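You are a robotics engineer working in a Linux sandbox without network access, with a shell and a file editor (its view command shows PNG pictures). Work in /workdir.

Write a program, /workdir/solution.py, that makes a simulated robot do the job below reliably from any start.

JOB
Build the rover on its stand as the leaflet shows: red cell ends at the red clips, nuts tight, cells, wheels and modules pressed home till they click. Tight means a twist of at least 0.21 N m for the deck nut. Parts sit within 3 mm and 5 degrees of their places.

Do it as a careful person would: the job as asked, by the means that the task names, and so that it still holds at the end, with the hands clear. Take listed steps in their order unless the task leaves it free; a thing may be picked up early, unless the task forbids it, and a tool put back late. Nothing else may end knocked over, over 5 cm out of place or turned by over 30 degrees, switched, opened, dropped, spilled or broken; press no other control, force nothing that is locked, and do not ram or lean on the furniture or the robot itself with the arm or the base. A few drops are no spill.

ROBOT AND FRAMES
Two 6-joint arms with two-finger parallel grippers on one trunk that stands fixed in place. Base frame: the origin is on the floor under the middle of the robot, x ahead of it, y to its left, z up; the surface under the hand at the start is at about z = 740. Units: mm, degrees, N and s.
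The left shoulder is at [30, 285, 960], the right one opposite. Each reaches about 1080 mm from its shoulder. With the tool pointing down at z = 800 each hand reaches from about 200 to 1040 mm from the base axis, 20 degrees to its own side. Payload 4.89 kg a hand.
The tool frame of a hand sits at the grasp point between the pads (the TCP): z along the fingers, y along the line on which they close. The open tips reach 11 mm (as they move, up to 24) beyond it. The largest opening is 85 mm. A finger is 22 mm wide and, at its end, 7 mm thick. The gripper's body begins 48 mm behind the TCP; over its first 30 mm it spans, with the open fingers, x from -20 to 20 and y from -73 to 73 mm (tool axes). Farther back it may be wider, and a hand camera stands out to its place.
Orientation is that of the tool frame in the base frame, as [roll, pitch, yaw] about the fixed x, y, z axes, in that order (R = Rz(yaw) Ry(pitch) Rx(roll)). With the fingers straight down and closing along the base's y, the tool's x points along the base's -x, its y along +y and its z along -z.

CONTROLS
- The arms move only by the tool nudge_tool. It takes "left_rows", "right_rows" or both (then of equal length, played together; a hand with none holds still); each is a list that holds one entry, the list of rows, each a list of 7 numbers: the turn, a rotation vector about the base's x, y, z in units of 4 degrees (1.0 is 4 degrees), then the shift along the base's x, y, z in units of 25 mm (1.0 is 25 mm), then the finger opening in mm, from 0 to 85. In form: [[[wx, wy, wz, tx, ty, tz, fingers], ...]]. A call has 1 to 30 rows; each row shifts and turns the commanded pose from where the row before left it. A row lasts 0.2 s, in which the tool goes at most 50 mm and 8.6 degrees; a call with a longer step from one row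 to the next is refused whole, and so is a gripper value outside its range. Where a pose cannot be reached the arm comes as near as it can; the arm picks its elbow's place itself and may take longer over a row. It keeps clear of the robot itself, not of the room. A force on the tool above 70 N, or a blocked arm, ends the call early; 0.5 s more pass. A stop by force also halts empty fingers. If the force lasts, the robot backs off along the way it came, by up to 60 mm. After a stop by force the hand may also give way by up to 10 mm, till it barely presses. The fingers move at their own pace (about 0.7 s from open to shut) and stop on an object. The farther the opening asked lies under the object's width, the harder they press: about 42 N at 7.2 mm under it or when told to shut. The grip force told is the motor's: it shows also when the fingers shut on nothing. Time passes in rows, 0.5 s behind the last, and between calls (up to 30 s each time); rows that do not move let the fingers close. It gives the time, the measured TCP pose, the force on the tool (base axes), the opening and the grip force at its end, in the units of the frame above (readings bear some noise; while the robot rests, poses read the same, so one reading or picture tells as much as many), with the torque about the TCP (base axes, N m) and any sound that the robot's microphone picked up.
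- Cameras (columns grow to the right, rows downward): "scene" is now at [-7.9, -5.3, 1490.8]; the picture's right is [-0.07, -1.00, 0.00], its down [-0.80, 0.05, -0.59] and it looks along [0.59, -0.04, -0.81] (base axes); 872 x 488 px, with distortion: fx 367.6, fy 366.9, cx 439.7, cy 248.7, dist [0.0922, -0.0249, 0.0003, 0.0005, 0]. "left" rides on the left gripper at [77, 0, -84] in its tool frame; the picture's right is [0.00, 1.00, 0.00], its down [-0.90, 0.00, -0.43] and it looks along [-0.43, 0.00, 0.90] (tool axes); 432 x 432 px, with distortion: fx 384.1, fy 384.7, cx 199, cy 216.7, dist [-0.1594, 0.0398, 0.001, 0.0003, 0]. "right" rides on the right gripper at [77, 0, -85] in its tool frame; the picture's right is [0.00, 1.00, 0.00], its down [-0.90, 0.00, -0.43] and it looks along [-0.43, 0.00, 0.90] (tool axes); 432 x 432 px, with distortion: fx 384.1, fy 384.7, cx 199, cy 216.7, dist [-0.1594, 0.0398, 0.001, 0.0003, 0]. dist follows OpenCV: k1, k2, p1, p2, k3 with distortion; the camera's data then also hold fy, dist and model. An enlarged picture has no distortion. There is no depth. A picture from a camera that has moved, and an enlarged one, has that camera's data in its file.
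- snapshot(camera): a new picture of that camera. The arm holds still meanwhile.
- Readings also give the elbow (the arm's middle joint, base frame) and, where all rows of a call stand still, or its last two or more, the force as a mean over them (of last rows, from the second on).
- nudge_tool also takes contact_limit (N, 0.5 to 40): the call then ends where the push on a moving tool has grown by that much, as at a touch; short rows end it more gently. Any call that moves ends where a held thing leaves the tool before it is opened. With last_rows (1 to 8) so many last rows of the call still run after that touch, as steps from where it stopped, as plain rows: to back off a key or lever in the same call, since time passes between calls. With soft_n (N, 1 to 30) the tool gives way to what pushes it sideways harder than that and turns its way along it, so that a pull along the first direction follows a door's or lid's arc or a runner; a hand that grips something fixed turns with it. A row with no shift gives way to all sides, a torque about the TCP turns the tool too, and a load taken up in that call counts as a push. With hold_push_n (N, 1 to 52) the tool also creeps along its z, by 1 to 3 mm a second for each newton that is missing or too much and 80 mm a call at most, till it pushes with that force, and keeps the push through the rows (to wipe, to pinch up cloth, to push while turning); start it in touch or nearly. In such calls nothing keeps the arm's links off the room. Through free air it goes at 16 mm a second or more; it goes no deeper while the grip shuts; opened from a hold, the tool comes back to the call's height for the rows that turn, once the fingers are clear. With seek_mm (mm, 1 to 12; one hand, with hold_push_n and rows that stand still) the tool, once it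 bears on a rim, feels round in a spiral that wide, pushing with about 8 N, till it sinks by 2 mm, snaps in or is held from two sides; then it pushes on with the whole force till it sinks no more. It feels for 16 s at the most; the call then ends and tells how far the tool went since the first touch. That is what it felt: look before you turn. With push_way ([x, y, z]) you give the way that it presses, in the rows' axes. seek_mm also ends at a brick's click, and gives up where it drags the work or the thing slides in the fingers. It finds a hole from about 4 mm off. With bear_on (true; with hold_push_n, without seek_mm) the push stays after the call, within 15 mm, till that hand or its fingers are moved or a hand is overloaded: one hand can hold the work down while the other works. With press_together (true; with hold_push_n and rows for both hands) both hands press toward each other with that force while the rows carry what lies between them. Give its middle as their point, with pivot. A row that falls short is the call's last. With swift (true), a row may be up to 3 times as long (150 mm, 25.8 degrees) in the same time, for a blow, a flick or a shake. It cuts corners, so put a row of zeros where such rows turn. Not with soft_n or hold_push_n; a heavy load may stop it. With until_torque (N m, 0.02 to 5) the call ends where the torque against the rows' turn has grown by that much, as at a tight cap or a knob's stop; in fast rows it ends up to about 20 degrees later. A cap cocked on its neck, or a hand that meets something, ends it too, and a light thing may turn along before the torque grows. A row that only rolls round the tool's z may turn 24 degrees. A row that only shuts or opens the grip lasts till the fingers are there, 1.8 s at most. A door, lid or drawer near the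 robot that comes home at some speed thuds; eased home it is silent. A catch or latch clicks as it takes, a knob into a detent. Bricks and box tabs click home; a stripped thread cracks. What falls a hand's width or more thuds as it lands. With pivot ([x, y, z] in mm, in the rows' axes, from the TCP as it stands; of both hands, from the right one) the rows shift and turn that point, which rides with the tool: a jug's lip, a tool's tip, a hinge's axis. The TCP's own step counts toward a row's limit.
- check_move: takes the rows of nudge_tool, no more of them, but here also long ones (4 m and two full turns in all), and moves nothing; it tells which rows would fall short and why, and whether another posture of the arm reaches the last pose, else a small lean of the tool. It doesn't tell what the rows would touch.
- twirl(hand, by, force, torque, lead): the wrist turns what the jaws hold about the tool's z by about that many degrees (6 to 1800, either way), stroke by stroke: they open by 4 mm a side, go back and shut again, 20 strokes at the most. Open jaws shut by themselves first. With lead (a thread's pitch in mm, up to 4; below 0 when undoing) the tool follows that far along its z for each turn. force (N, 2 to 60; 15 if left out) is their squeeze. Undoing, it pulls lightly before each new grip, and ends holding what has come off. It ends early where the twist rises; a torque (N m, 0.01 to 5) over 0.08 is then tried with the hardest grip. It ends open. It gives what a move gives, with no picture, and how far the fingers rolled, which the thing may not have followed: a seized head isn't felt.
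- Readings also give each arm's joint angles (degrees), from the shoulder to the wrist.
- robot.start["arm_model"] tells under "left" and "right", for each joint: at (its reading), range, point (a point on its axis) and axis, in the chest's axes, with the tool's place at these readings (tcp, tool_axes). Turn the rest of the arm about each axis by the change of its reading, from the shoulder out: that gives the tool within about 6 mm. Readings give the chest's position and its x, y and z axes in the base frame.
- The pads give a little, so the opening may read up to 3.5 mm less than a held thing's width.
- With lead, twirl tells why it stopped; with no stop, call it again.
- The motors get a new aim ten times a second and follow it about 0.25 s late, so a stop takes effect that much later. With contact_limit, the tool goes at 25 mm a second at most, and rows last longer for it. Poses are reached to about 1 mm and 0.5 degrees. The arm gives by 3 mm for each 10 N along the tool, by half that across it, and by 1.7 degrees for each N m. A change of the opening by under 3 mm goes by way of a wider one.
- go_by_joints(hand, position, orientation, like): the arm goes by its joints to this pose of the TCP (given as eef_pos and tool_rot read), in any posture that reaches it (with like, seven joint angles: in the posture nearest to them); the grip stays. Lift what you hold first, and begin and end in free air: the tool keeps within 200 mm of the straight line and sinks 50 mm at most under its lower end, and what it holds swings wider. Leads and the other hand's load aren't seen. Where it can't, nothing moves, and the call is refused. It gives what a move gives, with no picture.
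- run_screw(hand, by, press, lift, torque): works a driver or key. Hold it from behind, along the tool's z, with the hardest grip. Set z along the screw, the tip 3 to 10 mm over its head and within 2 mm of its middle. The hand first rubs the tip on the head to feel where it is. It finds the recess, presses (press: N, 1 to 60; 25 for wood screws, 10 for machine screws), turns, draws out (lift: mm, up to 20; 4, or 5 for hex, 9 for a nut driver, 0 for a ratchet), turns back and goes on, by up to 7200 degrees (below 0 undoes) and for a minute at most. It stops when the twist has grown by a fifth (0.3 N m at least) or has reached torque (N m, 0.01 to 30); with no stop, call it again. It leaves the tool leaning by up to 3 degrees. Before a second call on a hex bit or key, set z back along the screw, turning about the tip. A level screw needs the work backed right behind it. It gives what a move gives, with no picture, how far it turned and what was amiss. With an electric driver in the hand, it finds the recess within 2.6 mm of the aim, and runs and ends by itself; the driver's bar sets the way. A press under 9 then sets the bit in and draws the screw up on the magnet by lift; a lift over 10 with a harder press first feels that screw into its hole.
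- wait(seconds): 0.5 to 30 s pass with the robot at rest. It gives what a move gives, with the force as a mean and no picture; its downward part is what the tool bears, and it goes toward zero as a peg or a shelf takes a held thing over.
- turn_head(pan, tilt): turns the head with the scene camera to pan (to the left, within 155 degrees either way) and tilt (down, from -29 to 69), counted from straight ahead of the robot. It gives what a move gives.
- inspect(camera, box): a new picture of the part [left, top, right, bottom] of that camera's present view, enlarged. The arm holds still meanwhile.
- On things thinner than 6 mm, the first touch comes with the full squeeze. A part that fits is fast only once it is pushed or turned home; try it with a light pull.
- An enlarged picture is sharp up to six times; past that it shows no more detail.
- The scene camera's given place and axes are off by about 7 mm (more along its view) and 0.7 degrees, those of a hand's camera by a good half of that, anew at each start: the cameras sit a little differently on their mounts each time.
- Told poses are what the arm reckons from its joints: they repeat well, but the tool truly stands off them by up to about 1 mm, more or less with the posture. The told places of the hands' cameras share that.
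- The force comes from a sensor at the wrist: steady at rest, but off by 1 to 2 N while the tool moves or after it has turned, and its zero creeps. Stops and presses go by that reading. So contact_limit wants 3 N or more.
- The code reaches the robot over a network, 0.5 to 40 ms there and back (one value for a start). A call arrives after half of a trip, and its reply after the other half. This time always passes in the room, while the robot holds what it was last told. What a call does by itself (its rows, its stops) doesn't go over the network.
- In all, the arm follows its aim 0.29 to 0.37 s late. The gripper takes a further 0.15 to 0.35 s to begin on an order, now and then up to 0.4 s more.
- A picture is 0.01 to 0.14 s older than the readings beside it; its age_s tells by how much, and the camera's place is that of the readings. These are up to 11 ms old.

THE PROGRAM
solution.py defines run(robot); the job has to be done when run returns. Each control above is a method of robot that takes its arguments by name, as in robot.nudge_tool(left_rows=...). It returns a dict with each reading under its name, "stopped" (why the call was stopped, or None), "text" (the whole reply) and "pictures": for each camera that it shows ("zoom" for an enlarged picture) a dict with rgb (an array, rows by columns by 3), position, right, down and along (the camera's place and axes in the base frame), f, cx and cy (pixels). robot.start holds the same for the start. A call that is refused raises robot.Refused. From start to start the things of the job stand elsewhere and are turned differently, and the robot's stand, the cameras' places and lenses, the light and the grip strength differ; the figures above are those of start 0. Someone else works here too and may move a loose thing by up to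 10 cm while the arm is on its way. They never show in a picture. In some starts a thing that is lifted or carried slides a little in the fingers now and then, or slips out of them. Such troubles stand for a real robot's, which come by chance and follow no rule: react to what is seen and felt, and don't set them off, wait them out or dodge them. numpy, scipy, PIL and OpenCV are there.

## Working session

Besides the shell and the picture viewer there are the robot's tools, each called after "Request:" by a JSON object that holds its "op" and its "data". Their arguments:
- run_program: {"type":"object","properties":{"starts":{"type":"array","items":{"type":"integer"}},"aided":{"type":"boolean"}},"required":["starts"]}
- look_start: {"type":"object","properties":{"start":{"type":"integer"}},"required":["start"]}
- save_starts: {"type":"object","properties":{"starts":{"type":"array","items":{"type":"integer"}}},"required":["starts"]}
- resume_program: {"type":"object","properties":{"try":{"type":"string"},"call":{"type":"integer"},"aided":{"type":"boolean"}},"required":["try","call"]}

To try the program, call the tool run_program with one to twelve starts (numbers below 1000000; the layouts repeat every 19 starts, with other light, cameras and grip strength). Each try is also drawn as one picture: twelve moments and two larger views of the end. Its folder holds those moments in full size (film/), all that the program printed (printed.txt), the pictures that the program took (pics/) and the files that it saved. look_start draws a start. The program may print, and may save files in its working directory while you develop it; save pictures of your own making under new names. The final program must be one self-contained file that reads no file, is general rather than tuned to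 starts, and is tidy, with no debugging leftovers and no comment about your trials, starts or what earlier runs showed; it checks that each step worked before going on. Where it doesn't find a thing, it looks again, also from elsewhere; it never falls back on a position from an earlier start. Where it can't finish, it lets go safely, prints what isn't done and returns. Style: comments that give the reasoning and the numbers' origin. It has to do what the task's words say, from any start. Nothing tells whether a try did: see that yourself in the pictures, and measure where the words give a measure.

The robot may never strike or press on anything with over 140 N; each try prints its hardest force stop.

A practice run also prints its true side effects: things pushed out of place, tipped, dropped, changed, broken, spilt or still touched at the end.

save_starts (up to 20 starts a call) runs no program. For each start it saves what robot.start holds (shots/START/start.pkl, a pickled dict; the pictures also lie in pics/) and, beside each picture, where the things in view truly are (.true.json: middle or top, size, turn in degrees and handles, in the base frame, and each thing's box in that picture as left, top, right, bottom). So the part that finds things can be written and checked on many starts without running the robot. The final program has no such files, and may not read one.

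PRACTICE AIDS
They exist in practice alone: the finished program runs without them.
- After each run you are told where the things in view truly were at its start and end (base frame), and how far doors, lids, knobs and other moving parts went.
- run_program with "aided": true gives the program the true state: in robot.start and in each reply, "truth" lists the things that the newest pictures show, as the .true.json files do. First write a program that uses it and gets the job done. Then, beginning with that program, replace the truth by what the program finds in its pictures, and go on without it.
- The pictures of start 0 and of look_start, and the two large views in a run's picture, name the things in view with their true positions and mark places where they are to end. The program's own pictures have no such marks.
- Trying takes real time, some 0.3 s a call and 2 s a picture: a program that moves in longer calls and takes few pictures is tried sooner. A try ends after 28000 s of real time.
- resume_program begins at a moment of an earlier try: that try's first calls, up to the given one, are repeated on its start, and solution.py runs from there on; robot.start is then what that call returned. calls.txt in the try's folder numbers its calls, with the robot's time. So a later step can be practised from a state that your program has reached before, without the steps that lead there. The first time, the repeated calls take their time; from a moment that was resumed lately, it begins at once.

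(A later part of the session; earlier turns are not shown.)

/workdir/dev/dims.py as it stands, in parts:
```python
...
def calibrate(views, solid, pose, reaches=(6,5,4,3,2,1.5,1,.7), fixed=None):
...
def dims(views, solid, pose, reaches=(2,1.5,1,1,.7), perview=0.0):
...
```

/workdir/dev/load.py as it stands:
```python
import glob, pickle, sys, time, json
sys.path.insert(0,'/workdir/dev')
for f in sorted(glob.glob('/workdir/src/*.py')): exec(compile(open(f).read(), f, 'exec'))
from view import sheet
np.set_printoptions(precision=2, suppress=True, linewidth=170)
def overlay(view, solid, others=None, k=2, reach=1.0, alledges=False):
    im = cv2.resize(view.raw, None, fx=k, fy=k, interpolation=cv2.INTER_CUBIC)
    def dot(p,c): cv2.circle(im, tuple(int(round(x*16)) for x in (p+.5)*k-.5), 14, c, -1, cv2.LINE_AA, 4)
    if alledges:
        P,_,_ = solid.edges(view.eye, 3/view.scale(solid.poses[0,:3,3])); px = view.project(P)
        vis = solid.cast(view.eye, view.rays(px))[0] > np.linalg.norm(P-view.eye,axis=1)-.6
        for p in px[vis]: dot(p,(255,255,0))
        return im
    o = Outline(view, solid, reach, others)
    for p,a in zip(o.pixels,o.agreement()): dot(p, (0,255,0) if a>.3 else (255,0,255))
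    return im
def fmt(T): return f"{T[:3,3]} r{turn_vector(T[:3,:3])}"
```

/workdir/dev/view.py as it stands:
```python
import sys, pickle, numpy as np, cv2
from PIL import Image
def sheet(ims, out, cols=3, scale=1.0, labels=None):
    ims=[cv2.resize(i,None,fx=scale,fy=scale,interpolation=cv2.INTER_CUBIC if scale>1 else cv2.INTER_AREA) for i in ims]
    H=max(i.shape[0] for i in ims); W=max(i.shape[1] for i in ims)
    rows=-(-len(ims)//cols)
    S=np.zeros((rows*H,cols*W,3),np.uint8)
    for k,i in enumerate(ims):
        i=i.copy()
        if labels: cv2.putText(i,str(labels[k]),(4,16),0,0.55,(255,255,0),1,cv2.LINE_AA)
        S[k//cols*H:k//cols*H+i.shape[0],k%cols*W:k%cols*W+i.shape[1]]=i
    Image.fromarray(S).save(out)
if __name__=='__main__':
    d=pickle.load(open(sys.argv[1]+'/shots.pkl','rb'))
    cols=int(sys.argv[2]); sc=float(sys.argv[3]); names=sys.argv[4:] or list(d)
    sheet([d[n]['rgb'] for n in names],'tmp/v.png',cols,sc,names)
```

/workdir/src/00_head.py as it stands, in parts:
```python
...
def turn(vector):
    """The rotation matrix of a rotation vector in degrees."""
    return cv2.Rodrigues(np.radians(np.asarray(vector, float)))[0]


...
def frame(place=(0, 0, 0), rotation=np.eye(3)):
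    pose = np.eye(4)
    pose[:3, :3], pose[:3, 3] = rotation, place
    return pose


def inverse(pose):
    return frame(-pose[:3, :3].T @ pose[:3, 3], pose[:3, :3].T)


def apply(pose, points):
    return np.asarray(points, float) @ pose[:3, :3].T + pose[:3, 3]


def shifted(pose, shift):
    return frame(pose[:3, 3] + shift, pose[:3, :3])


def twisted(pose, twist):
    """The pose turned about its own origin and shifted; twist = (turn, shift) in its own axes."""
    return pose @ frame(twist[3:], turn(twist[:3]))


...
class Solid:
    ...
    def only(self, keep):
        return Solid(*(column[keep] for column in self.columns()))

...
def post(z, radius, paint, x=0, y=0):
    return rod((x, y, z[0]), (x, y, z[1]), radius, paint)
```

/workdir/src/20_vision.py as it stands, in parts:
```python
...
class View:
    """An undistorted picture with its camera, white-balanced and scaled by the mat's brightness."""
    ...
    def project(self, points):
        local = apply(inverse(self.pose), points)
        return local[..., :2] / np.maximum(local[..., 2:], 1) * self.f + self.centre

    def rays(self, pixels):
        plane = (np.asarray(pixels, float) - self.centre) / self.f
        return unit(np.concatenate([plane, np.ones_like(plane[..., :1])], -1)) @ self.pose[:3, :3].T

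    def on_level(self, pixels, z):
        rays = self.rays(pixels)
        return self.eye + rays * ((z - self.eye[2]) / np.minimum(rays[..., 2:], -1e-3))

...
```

View /workdir/tmp/v.png

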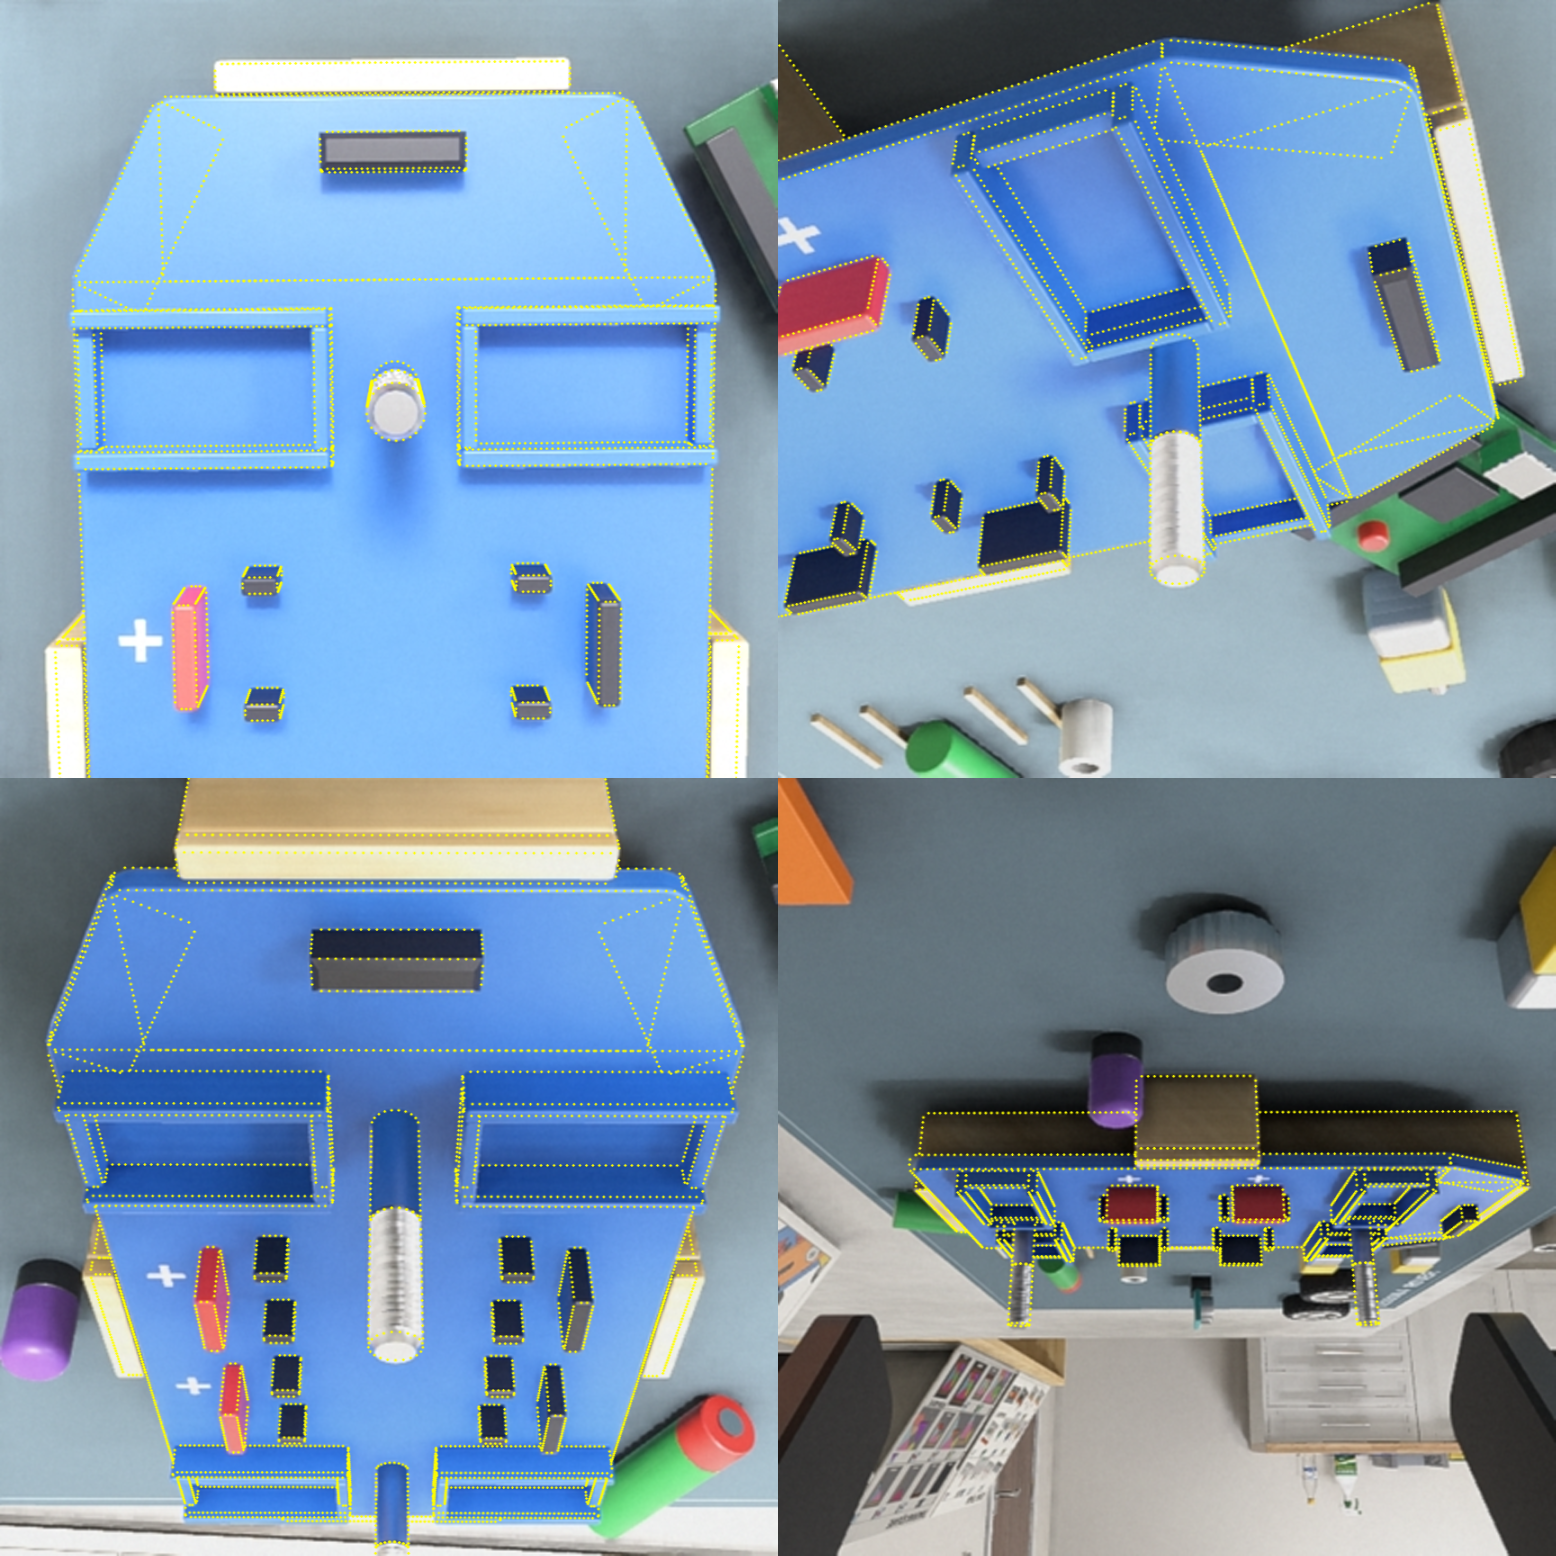

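```bash
cd /workdir && cat > tmp/t2.py <<'EOF'
exec(open('/workdir/dev/dims.py').read())
T,mR,_=pickle.load(open('tmp/cal8.pkl','rb'))
d5=pickle.load(open('runs/005_start8/shots.pkl','rb'))
VL=[View(d5[f'chL{i}']) for i in range(6)]
for v in VL:
    Tn,sc=fit([v],CHASSIS,T,[1,1,1,5,5,5],(5,4,3,2,1.5,1,.7)); print(fmt(v.told), '|',fmt(Tn),round(sc,2), v.f, v.centre)
for i in range(6): print(d5[f'chL{i}']['tool'][0], apply(inverse(frame(*d5[f'chL{i}']['tool'])),d5[f'chL{i}']['position']))
EOF
python3 tmp/t2.py
```

```text
[ 582.4  199.4 1002.6] r[ 103.87 -111.98  -25.37] | [581.19 101.27 765.82] r[ 0.17  0.12 -0.08] 0.56 449.2 [216.8 217.3]
[ 582.7  197.7 1002.7] r[ 103.39 -112.52  -25.5 ] | [581.33 101.39 766.19] r[ 0.07  0.07 -0.04] 0.54 449.2 [216.8 217.3]
[ 532.7  206.4 1048.9] r[149.8   40.51   8.99] | [584.42  96.97 765.96] r[-0.08  0.26  0.07] 0.57 449.2 [216.8 217.3]
[ 656.7  207.9 1048. ] r[149.65 -40.25  -9.07] | [582.05  99.32 766.15] r[ 0.15 -0.05  0.1 ] 0.49 449.2 [216.8 217.3]
[ 671.7   91.5 1048.3] r[ 100.79 -126.73  -28.47] | [583.15 103.42 765.67] r[0.28 0.01 0.11] 0.36 449.2 [216.8 217.3]
[ 671.9   90.4 1048.4] r[ 100.84 -126.67  -28.47] | [583.09 103.26 765.69] r[ 0.3  -0.03  0.11] 0.39 449.2 [216.8 217.3]
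[500.2 195.2 930.1] [ 74.64  -0.95 -80.37]
[500.7 194.3 930.2] [ 74.41  -0.85 -80.34]
[570.1 140.9 968.6] [ 75.56   0.48 -80.17]
[618.9 142.1 967.9] [ 75.6   -0.16 -80.36]
[599.2 107.4 967.8] [ 74.5   -0.96 -80.24]
[599.4 106.3 967.8] [ 74.5   -0.82 -80.34]
```

```bash
cd /workdir && cat >> tmp/t2.py <<'EOF'
ims=[]
for v in VL[1:5]:
    Tn,sc=fit([v],CHASSIS,T,[1,1,1,5,5,5],(5,4,3,2,1.5,1,.7)); ims.append(overlay(v,(CHASSIS+STAND).at(Tn),k=1,alledges=True))
sheet(ims,'tmp/v.png',4,0.9)
s=pickle.load(open('shots/8/start.pkl','rb'))
for h in ('left','right'):
    p=s['pictures'][h]; print(h,p['f'],p['fy'],p['cx'],p['cy'],p['position']-s[h+'_eef_pos'],p['along'])
print({k:v for k,v in d5['chL0'].items() if k not in('rgb','tools')})
print(open('runs/005_start8/pics/000_left.json').read())
EOF
python3 tmp/t2.py | tail -12
```

```text
[500.2 195.2 930.1] [ 74.64  -0.95 -80.37]
[500.7 194.3 930.2] [ 74.41  -0.85 -80.34]
[570.1 140.9 968.6] [ 75.56   0.48 -80.17]
[618.9 142.1 967.9] [ 75.6   -0.16 -80.36]
[599.2 107.4 967.8] [ 74.5   -0.96 -80.24]
[599.4 106.3 967.8] [ 74.5   -0.82 -80.34]
left 384.1 384.7 199.0 216.7 [-74.7   1.   80.2] [ 0.43 -0.   -0.9 ]
right 384.1 384.7 199.0 216.7 [-77.3   0.2  84.2] [ 0.43  0.   -0.9 ]
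{'position': array([ 582.4,  199.4, 1002.6]), 'right': array([-0.05, -0.99,  0.1 ]), 'down': array([-0.85,  0.09,  0.51]), 'along': array([-0.52, -0.06, -0.85]), 'f': 449.2, 'cx': 216.8, 'cy': 217.3, 'age_s': 0.032, 'tool': (array([500.2, 195.2, 930.1]), array([[ 0.99, -0.05, -0.1 ],
       [-0.06, -0.99, -0.09],
       [-0.09,  0.1 , -0.99]])), 'width': 85.1, 'cam': 'left'}
{"position": [409.9, 441.5, 1099.9], "right": [0.0017, 1.0, 0.0005], "down": [0.9025, -0.0017, 0.4307], "along": [0.4307, -0.0003, -0.9025], "f": 384.1, "cx": 199.0, "cy": 216.7, "fy": 384.7, "dist": [-0.1594, 0.0398, 0.001, 0.0003, 0], "model": "radial", "age_s": 0.031}
```

View /workdir/tmp/v.png

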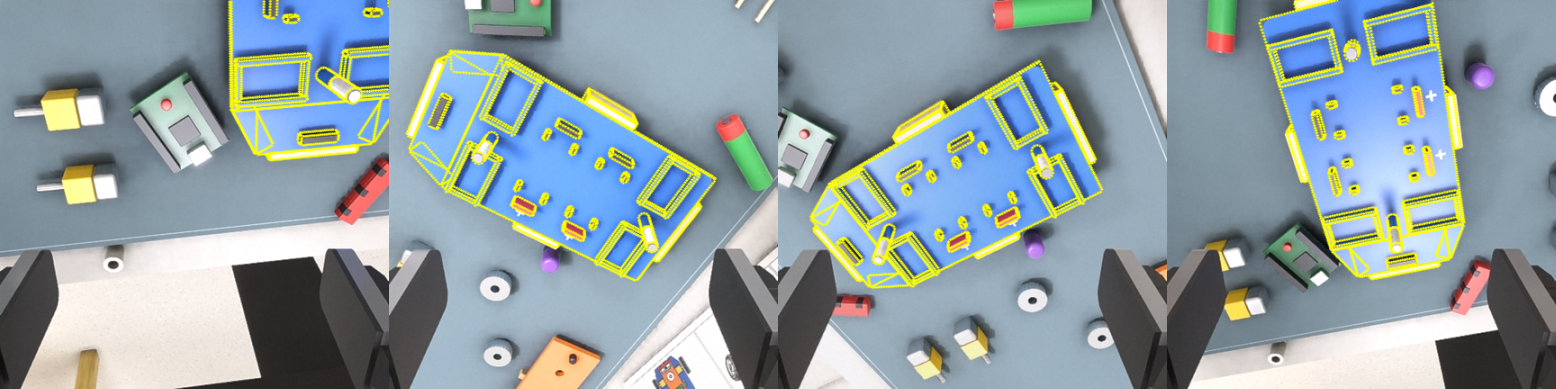

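```bash
cd /workdir && cat > tmp/t3.py <<'EOF'
exec(open('/workdir/dev/dims.py').read())
for s in range(19):
    d=pickle.load(open(f'shots/{s}/start.pkl','rb')); out=[]
    for h in ('left','right'):
        p=d['pictures'][h]; g=cv2.GaussianBlur(p['rgb'].max(2),(0,0),1); m=(g<75).astype(np.uint8)
        m=cv2.morphologyEx(m,cv2.MORPH_OPEN,np.ones((7,7),np.uint8))
        n,l=cv2.connectedComponents(m); r=[]
        for seed in ((400,10),(400,410)):
            k=l[seed]
            ys,xs=np.nonzero(l==k)
            r.append((int(xs.max() if seed[1]<100 else xs.min()),int(ys.min())) if k else None)
        tool=frame(d[h+'_eef_pos'],Rotation.from_euler('xyz',d[h+'_tool_rot'],degrees=True).as_matrix())
        out.append(f"{h[0]} {apply(inverse(tool),p['position']).round(1)} {r}")
    print(s,*out)
EOF
python3 tmp/t3.py
```

```text
0 l [ 76.9   0.5 -84.8] [(60, 284), (329, 285)] r [ 77.    0.3 -84.5] [(63, 293), (337, 292)]
1 l [ 77.6   0.1 -84.6] [(74, 266), (317, 284)] r [ 77.1   0.2 -84.2] [(67, 292), (333, 292)]
2 l [ 76.5   0.9 -84.8] [(71, 294), (349, 294)] r [ 76.7   0.3 -84.6] [None, (350, 300)]
3 l [ 77.5  -1.  -84.6] [(58, 296), (336, 295)] r [ 77.   -0.3 -84.2] [None, (316, 279)]
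4 l [ 77.1  -0.7 -84.5] [(71, 299), (329, 299)] r [ 76.8  -0.4 -83.8] [(68, 282), (313, 285)]
5 l [ 76.2  -0.8 -84.9] [(62, 288), (331, 287)] r [ 76.4  -0.2 -84.3] [(73, 277), (322, 289)]
6 l [ 77.8  -0.3 -84.8] [(48, 280), (331, 282)] r [ 77.1   0.1 -84.2] [(74, 275), (342, 274)]
7 l [ 77.5   0.3 -84.6] [(70, 279), (343, 279)] r [ 76.8   0.  -84.5] [(52, 285), (324, 288)]
8 l [ 74.7   0.9 -80.2] [(71, 268), (316, 268)] r [ 77.2   0.2 -84.3] [(66, 288), (335, 288)]
9 l [ 77.3  -0.2 -84.5] [(77, 284), (335, 284)] r [ 77.1   0.  -84.3] [(65, 281), (342, 283)]
10 l [ 77.1  -0.8 -84.6] [(65, 289), (338, 289)] r [ 76.7  -0.4 -83.7] [(66, 289), (309, 290)]
11 l [ 76.3  -0.2 -84.4] [(62, 299), (351, 299)] r [ 76.6  -0.2 -84.1] [(69, 305), (331, 306)]
12 l [ 77.5  -0.5 -84.8] [(64, 292), (325, 291)] r [ 77.   -0.4 -84.5] [(67, 299), (334, 301)]
13 l [ 76.1   0.3 -84.5] [(59, 301), (333, 299)] r [ 76.7   0.1 -84.5] [(85, 276), (347, 274)]
14 l [ 76.7   0.6 -84.5] [(55, 284), (332, 284)] r [ 76.8   0.1 -84.2] [(71, 281), (316, 282)]
15 l [ 76.8   0.8 -84.9] [(77, 292), (329, 292)] r [ 77.1   0.1 -84.4] [(79, 283), (340, 282)]
16 l [ 76.4  -0.4 -84.7] [(102, 272), (321, 270)] r [ 77.   -0.3 -84.2] [(71, 267), (329, 268)]
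17 l [ 77.   -0.8 -84.8] [(74, 286), (332, 284)] r [ 76.7  -0.6 -84.4] [(70, 292), (321, 291)]
18 l [ 76.2   0.7 -84.9] [(69, 298), (320, 297)] r [ 76.5  -0.  -84.4] [(75, 280), (345, 279)]
```

```bash
cd /workdir && cat > tmp/t4.py <<'EOF'
exec(open('/workdir/dev/dims.py').read())
T,mR,_=pickle.load(open('tmp/cal8.pkl','rb'))
d5=pickle.load(open('runs/005_start8/shots.pkl','rb')); d6=pickle.load(open('runs/006_start8/shots.pkl','rb'))
VL=[View(d5[f'chL{i}']) for i in range(6)]
TL,mL=calibrate(VL,CHASSIS,frame([583,100.5,766]),reaches=(4,3,2,1.5,1,.7))
dz=781-TL[2,3]; mL=shifted(mL,-dz*np.array([0,-.43,.903])); print(fmt(mL))
pickle.dump((T,mR,mL),open('tmp/cal8.pkl','wb'))
P={}
P['sonar']=(box((-7,7),15,(0,11),BLACK)+box((2,5.5),23,(11,33),TEAL)+sum(rod((-6,y,22),(2,y,22),7.3,WHITE)+rod((-6.02,y,22),(-6,y,22),6.2,BLACK) for y in (-12,12)),
    [View(d5[f'sonar{i}'],mL) for i in range(5)], frame([572,395,750]))
P['line']=(box(7.5,30,(0,11),RED)+sum(box((-8.5,-3),(y-3,y+3),(5,12),BLACK) for y in (-20,0,20)),
    [View(d5[f'line{i}'],mR) for i in range(5)], frame([418,48,750],turn(EZ*230)))
P['cell']=(rod((0,-20.5,0),(0,32.5,0),9,GREEN)+rod((0,-32.5,0),(0,-20.5,0),9,RED),[View(d5[f'cell{i}'],mL) for i in range(3)],frame([665,310,759],turn(EZ*182)))
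P['motor']=(box(10,(-18,-2),10,METAL)+box(10,(-2,18),10,YELLOW)+rod((0,18,0),(0,38,0),3,WHITE),[View(d5[f'motor{i}'],mL) for i in range(4)],frame([450,252,760]))
P['wheel']=(post((-8,8),28,BLACK)+post((8,8.02),20.5,WHITE)+post((8.02,8.04),3.2,HOLE),[View(d5[f'wheel{i}'],mL) for i in range(3)],frame([470,465,758]))
P['spacer']=(post((-10,10),8,WHITE)+post((10,10.02),4.6,HOLE),[View(d5[f'spacer{i}'],mL) for i in range(2)],frame([616,288,760]))
P['nut']=(post((-7,7),14,METAL)+post((7,7.02),13.6,WHITE)+post((7.02,7.04),4.3,HOLE),[View(d6[f'nut{i}'],mR) for i in range(3)],frame([619,-115,757]))
P['beacon']=(post((0,10),8,BLACK)+post((10,26),8,PURPLE)+post((26,30),6,PURPLE),[View(d6[f'beacon{i}'],mR) for i in range(3)],frame([612,22,750]))
P['board']=(box(20,10,(0,11),BLACK)+box(28,22,(11,13),GREEN)+box(24,(17,22),(13,21),BLACK)+box(24,(-22,-17),(13,21),BLACK)+box((-4,11),7,(13,15),BLACK)+box((18,29),6,(13,19),WHITE)+post((13,17),3,RED,-17),
    [View(d5[f'board{i}'],mL) for i in range(5)],frame([488,186,750],turn(EZ*208)))
P['deck']=(box(103,27,(0,5),ORANGE)+box((-97,-91),10,(5,12),BLACK)+box(16,3,(5,12),BLACK)+post((5,13),4,BLACK,94)+post((5,5.02),4.6,HOLE,66)+post((5,5.02),4.6,HOLE,-66),
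    [View(d6[n],mR) for n in d6 if n[:4]=='deck'],frame([685,-170,758],turn(EZ*90)))
if __name__=='__main__':
    ims=[];lab=[]
    for n,(S,vs,T0) in P.items():
        best=None
        for dx,dy,a in ([(0,0,0)] if n not in('sonar','line','beacon') else itertools.product((-6,0,6),(-6,0,6),(0,) if n!='line' else (-10,10,170,190))):
            r=fit(vs[:2],S,twisted(T0,np.array([0,0,a,dx,dy,0])),[.01,.01,10,10,10,.01],(5,3,2,1))
            if best is None or r[1]>best[1]: best=r
        T1,sc=fit(vs,S,best[0],[.01,.01,10,10,10,.01],(3,2,1)); print(n,fmt(T1),round(sc,2))
        P[n]=(S,vs,T1)
        if n in('sonar','line','board','beacon'):
            for v in vs[:4]: ims.append(overlay(v,S.at(T1),k=1,alledges=True))
    pickle.dump({n:p[2] for n,p in P.items()},open('tmp/poses8.pkl','wb'))
    sheet(ims,'tmp/v.png',4,0.85)
EOF
python3 tmp/t4.py
```

```text
[  1.69   4.4  -14.89] r[0.04 0.11 0.17]
sonar [569.73 390.61 750.01] r[-0.    0.   -0.17] 0.2
line [415.69  44.71 749.99] r[  -0.      0.   -123.87] 0.46
cell [665.75 309.5  759.01] r[  -0.     0.  -177.5] 0.53
motor [450.68 252.38 760.  ] r[ 0.   -0.    0.04] 0.4
wheel [470.81 465.56 758.  ] r[ 0.    0.   -0.26] 0.38
spacer [616.7  288.41 760.  ] r[ 0.   -0.    0.02] 0.71
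nut [ 619.9  -114.61  756.99] r[ 0.   -0.    0.09] 0.66
beacon [610.51  17.03 750.  ] r[-0. -0. -0.] 0.33
board [488.73 186.05 750.02] r[  -0.      0.01 -151.53] 0.25
deck [ 685.89 -169.84  758.03] r[-0.01 -0.01 90.  ] 0.56
```

View /workdir/tmp/v.png

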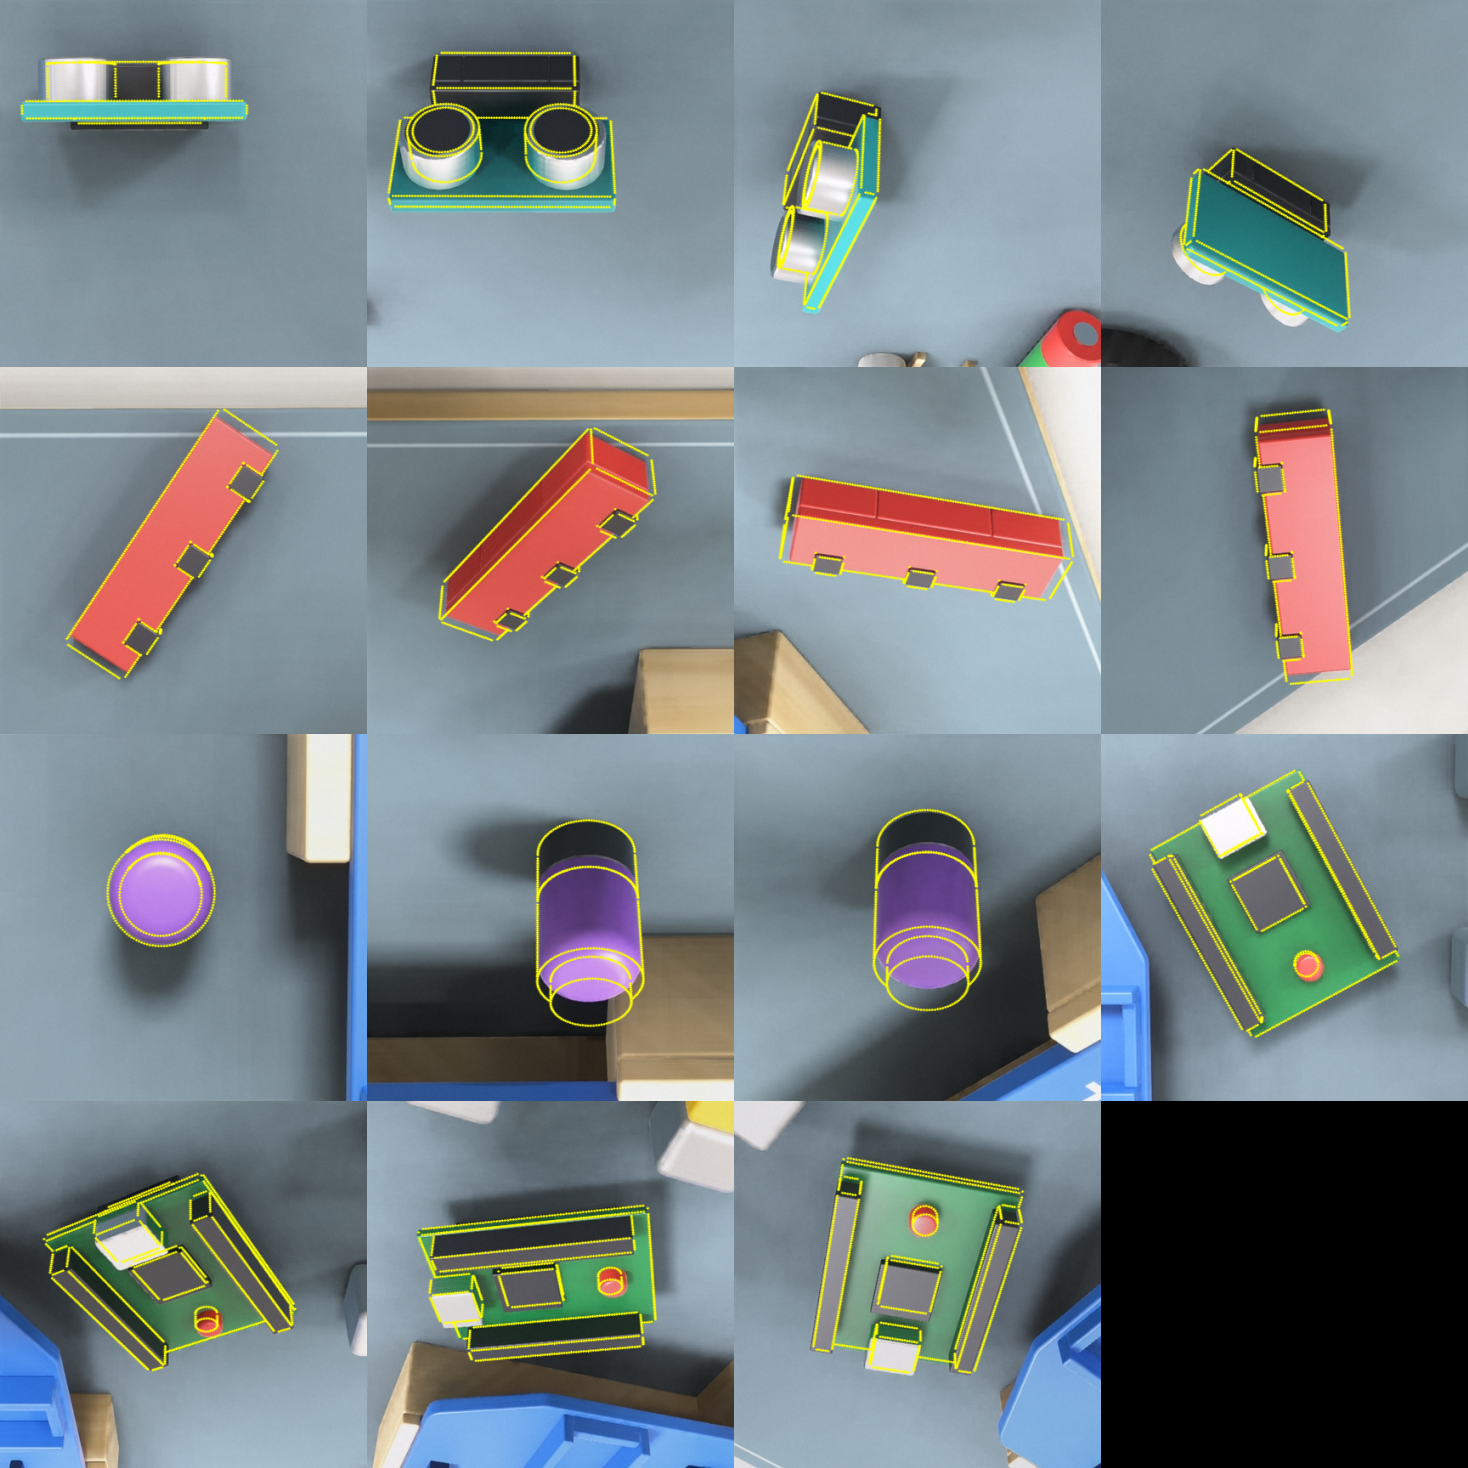

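```bash
cd /workdir && cat > tmp/t5.py <<'EOF'
__name__='x'
exec(open('/workdir/tmp/t4.py').read())
Ts=pickle.load(open('tmp/poses8.pkl','rb')); ims=[]
P['beacon']=(post((0,8),8,BLACK)+post((8,23),8,PURPLE)+post((23,26),5.5,PURPLE),)+P['beacon'][1:]
P['line']=(box(7.5,28,(0,11),RED)+sum(box((-8.5,-3),(y-3,y+3),(5,12),BLACK) for y in (-20,0,20)),)+P['line'][1:]
P['board']=(box(20,14,(0,11),BLACK)+P['board'][0].only(slice(1,None)),)+P['board'][1:]
for n,(S,vs,_) in P.items():
    T1,sc=fit(vs,S,Ts[n],[.01,.01,10,10,10,.01],(2,1)); print('==',n,fmt(T1))
    S2=dims(vs,S,T1,reaches=(2,1.5,1.5,1,1,.7,.7),perview=.25)
    for v in vs[1:3] if n not in('spacer','cell') else vs[1:2]: ims.append(overlay(v,S2.at(T1),k=1,alledges=True))
sheet(ims,'tmp/v.png',6,0.62)
EOF
python3 tmp/t5.py
```

```text
[  1.69   4.4  -14.89] r[0.04 0.11 0.17]
== sonar [569.7  390.62 750.02] r[-0.    0.   -0.23]
0 BLACK box (-6.7,7.9) (-16.0,15.8) (0.9,11.4)
1 TEAL box (1.6,5.6) (-22.8,22.7) (12.3,34.4)
2 WHITE rod [ -7.2 -12.9  25.4]  [  2.8 -12.9  25.4] ? r 6.44 
3 BLACK rod [ -6.  -12.8  22.7] ? [ -6.  -12.8  22.7]  r 7.39 
4 WHITE rod [-7.2 12.9 24.5]  [ 1.6 12.9 24.5]  r 7.31 
5 BLACK rod [-6.  12.8 23.7] ? [-6.  12.8 23.7] ? r 6.72 ?
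== line [415.73  44.69 749.98] r[   0.      0.   -123.86]
0 RED box (-7.5,7.5) (-27.9,28.0) (0.1,10.7)
1 BLACK box (-8.4,-3.0) (-22.9,-17.0) (2.4,11.4)
2 BLACK box (-8.5,-3.0) (-2.9,3.1) (2.4?,11.4)
3 BLACK box (-8.4,-3.0) (17.1,23.1) (2.9?,11.4)
== cell [665.75 309.49 759.02] r[  -0.      0.01 -177.5 ]
0 GREEN rod [  0.3 -20.3   0.6]  [ 0.3 31.2  0.6]  r 9.05 
1 RED rod [  0.3 -32.2   0.7]  [  0.3 -20.3   0.7]  r 9.0 
== motor [450.7  252.39 760.  ] r[ 0.   -0.    0.36]
0 METAL box (-9.5,10.0?) (-18.0?,-2.6) (-10.0?,10.0)
1 YELLOW box (-9.7,9.8) (-2.7,17.8) (-9.1,10.5)
2 WHITE rod [ 0.1 18.3  1.7]  [ 0.1 37.9  1.7]  r 2.36 
== wheel [470.81 465.55 758.  ] r[ 0.    0.01 -0.43]
0 BLACK rod [-0.2  0.2 -7. ]  [-0.2  0.2  6.4]  r 27.72 
1 WHITE rod [-0.2  0.1  8. ] ? [-0.2  0.1  8. ]  r 20.26 
2 HOLE rod [-0.2  0.1  8. ] ? [-0.2  0.1  8. ]  r 3.17 
== spacer [616.69 288.41 760.01] r[ 0.   -0.    0.02]
0 WHITE rod [-0.1  0.  -9.1]  [-0.1  0.  10. ]  r 8.02 
1 HOLE rod [-0.1  0.  10. ] ? [-0.1  0.  10. ]  r 4.39 
== nut [ 619.9  -114.61  756.98] r[ 0.   -0.    0.17]
0 METAL rod [ 0.2  0.4 -7. ] ? [0.2 0.4 7.3] ? r 14.8 ?
1 WHITE rod [0.1 0.1 7. ] ? [0.1 0.1 7. ] ? r 13.83 ?
2 HOLE rod [0.1 0.1 7. ] ? [0.1 0.1 7. ] ? r 4.33 ?
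== beacon [610.56  17.08 750.  ] r[-0.   -0.   -0.01]
0 BLACK rod [ 0.1 -0.  -0.2]  [ 0.1 -0.   7.2]  r 7.78 
1 PURPLE rod [0.1 0.  7.5]  [ 0.1  0.  22.1]  r 8.01 
2 PURPLE rod [ 0.1  0.  23. ] ? [ 0.1  0.  24.3]  r 7.44 
== board [488.69 186.03 750.03] r[  -0.      0.01 -151.55]
0 BLACK box (-21.1?,21.9?) (-12.6?,13.7?) (0.9?,11.0?)
1 GREEN box (-27.6,27.9) (-22.5,21.1) (11.7,14.2)
2 BLACK box (-23.6,24.2) (15.4,21.1) (10.6?,21.5)
3 BLACK box (-23.7,24.0) (-22.6,-17.0) (14.5,21.7)
4 BLACK box (-3.7,12.1) (-8.6,7.2) (14.4,16.6)
5 WHITE box (17.2,28.0) (-7.7,6.0) (20.8,20.8)
6 RED rod [-17.7  -0.7  14.3]  [-17.7  -0.7  18.1]  r 3.53 
== deck [ 685.88 -169.84  758.05] r[-0.01 -0.02 90.  ]
0 ORANGE box (-103.1,103.2) (-26.9,27.1) (-0.2,5.4)
1 BLACK box (-97.1,-91.1) (-9.0,8.9) (5.6,12.0)
2 BLACK box (-16.0,16.0) (-2.9,2.6) (5.2,12.1)
3 BLACK rod [94.2  0.1  5.9]  [94.2  0.1 11.9]  r 3.92 
4 HOLE rod [66.2  0.3  5. ] ? [66.2  0.3  5. ] ? r 4.46 ?
5 HOLE rod [-66.2   0.3   5. ] ? [-66.2   0.3   5. ] ? r 4.44 ?
```

View /workdir/tmp/v.png

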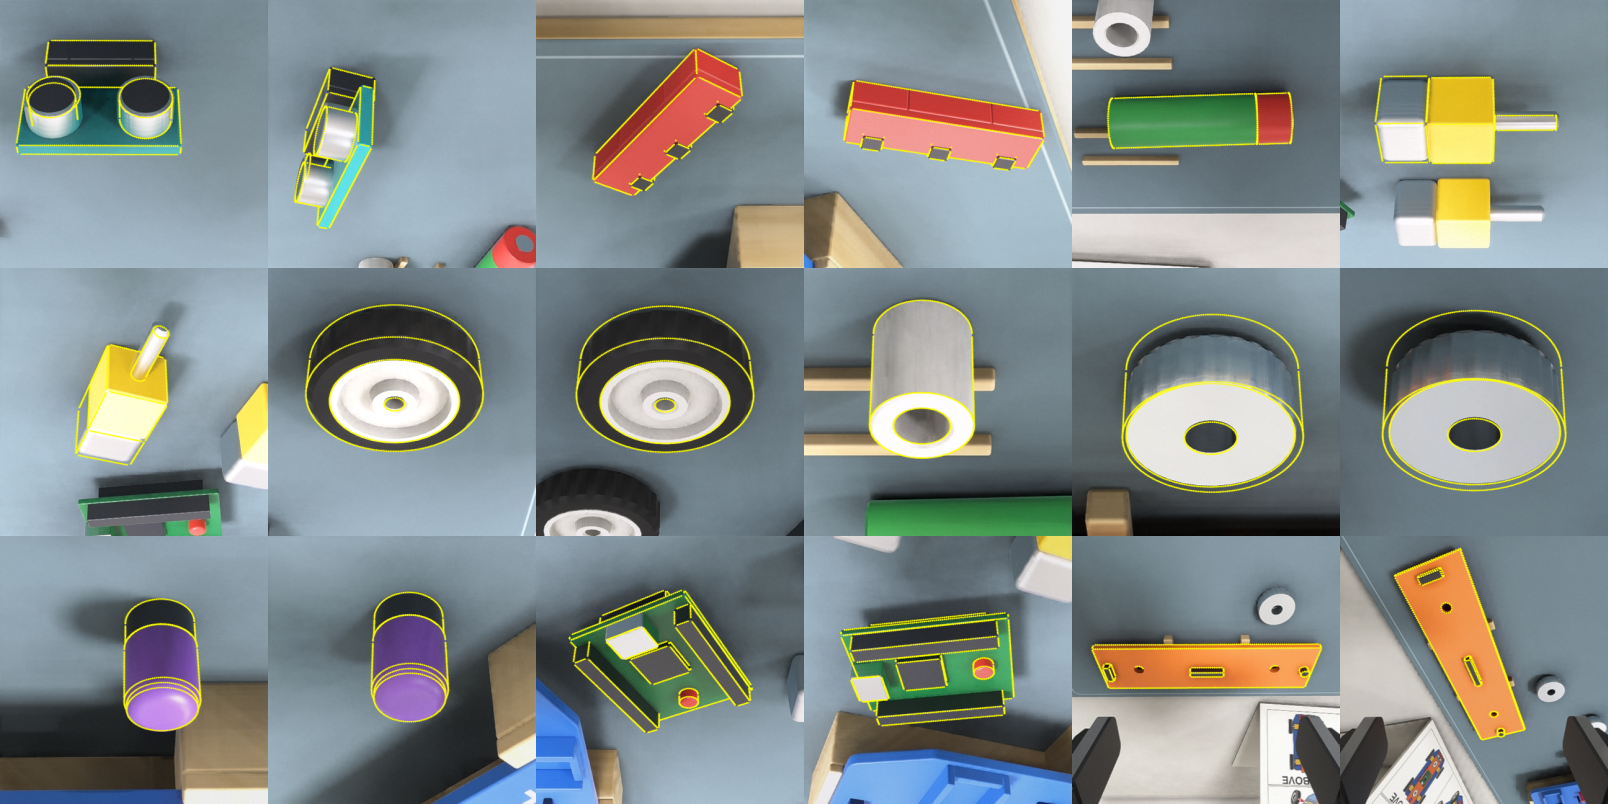

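```bash
cd /workdir
cat > tmp/t6.py <<'EOF'
exec(open('/workdir/dev/dims.py').read())
from scipy.optimize import least_squares
from PIL import Image
def load(f):
    p=json.load(open(f+'.json')); p={k:np.array(v) if isinstance(v,list) else v for k,v in p.items()}; p['rgb']=np.array(Image.open(f+'.png').convert('RGB')); return p
vs=[View(load(f'runs/003_start1/pics/00{i}_zoom')) for i in (1,6,7,8)]
T=frame([685,-49.5,781])
T1,sc=fit([vs[1]],CHASSIS,T,[1,1,1,9,9,9],(12,9,6,4,3,2,1,1)); print(fmt(T1),sc)
corr=T@inverse(T1)
for v in vs: v.pose=corr@v.pose
v=vs[0]
px=np.array([(132,20),(745,39),(697,479),(146,462)],float)
def board(x): 
    L=frame([x[0],x[1],740],turn(EZ*x[2])@turn(EY*x[3])); return L,apply(L,[(0,x[4]/2,x[5]),(0,-x[4]/2,x[5]),(0,-x[4]/2,0),(0,x[4]/2,0)])
r=least_squares(lambda x:(v.project(board(x)[1])-px).ravel(),[870,-30,0,20,400,300]); print(r.x,r.fun)
L=board(r.x)[0]
def onb(p):
    o=apply(inverse(L),v.eye); d=v.rays(np.array(p,float))@L[:3,:3]; return o-d*o[0]/d[0]
for p in [(146,70),(290,74),(435,79),(580,83),(727,88),(150,205),(154,334),(157,457),(712,221),(699,349),(686,470)]: print(p,onb(p))
for n,k,p,z in [('matFL',2,(131,412),750),('matRL',2,(251,19),750),('matFR',3,(762,414),750),('matRR',3,(610,23),750)]:
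    print(n, vs[k].on_level(np.array(p,float),z)-T[:3,3])
T8,mR,mL=pickle.load(open('tmp/cal8.pkl','rb')); d5=pickle.load(open('runs/005_start8/shots.pkl','rb')); d6=pickle.load(open('runs/006_start8/shots.pkl','rb'))
v=View(d5['cell0'],mL)
for p in [(139,24),(139,92),(139,228),(141,292),(139,87),(139,97)]: print('strip',v.on_level(np.array(p)/.85,753)-T8[:3,3])
v=View(d5['cell2'],mL)
for p in [(826-734,150),(795-734,232),(1010-734,193),(958-734,265)]: print('strip',v.on_level(np.array(p)/.85,753)-T8[:3,3])
v=View(d6['deck0'],mR)
for p in [(130,507-367),(140,507-367),(228,507-367),(238,507-367),(132,592-367),(228,592-367)]: print('dstrip',v.on_level(np.array(p)/.85,758)-T8[:3,3])
EOF
python3 tmp/t6.py
```

```text
[693.6  -47.45 787.15] r[ 0.54 -0.55  0.01] 0.6330605090636843
[869.24 -26.77  -2.55  29.73 422.03 303.47] [-0.52  0.5  -0.52 -0.53  0.55  1.06  0.59 -1.02]
(146, 70) [  0.   202.01 272.69]
(290, 74) [  0.   101.22 272.88]
(435, 79) [  0.     0.06 272.46]
(580, 83) [   0.   -100.72  272.68]
(727, 88) [   0.   -202.59  272.3 ]
(150, 205) [  0.   202.18 184.38]
(154, 334) [  0.   202.22  94.51]
(157, 457) [  0.   202.88   3.32]
(712, 221) [   0.   -201.71  185.54]
(699, 349) [   0.   -201.85   96.68]
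(686, 470) [   0.   -201.46    7.34]
matFL [-201.31  427.34  -31.  ]
matRL [158.63 429.94 -31.  ]
matFR [-200.57 -428.48  -31.  ]
matRR [ 159.91 -430.23  -31.  ]
strip [ 40.8  200.33 -27.74]
strip [ 58.89 200.16 -27.74]
strip [ 95.92 199.81 -27.74]
strip [113.77 200.19 -27.74]
strip [ 57.55 200.17 -27.74]
strip [ 60.23 200.15 -27.74]
strip [ 58.15 201.35 -27.74]
strip [ 58.66 161.61 -27.74]
strip [113.12 201.23 -27.74]
strip [113.09 161.43 -27.74]
dstrip [  69.3  -308.8   -22.74]
dstrip [  69.33 -301.7   -22.74]
dstrip [  69.53 -239.21  -22.74]
dstrip [  69.55 -232.12  -22.74]
dstrip [ 132.16 -309.38  -22.74]
dstrip [ 132.37 -237.94  -22.74]
```

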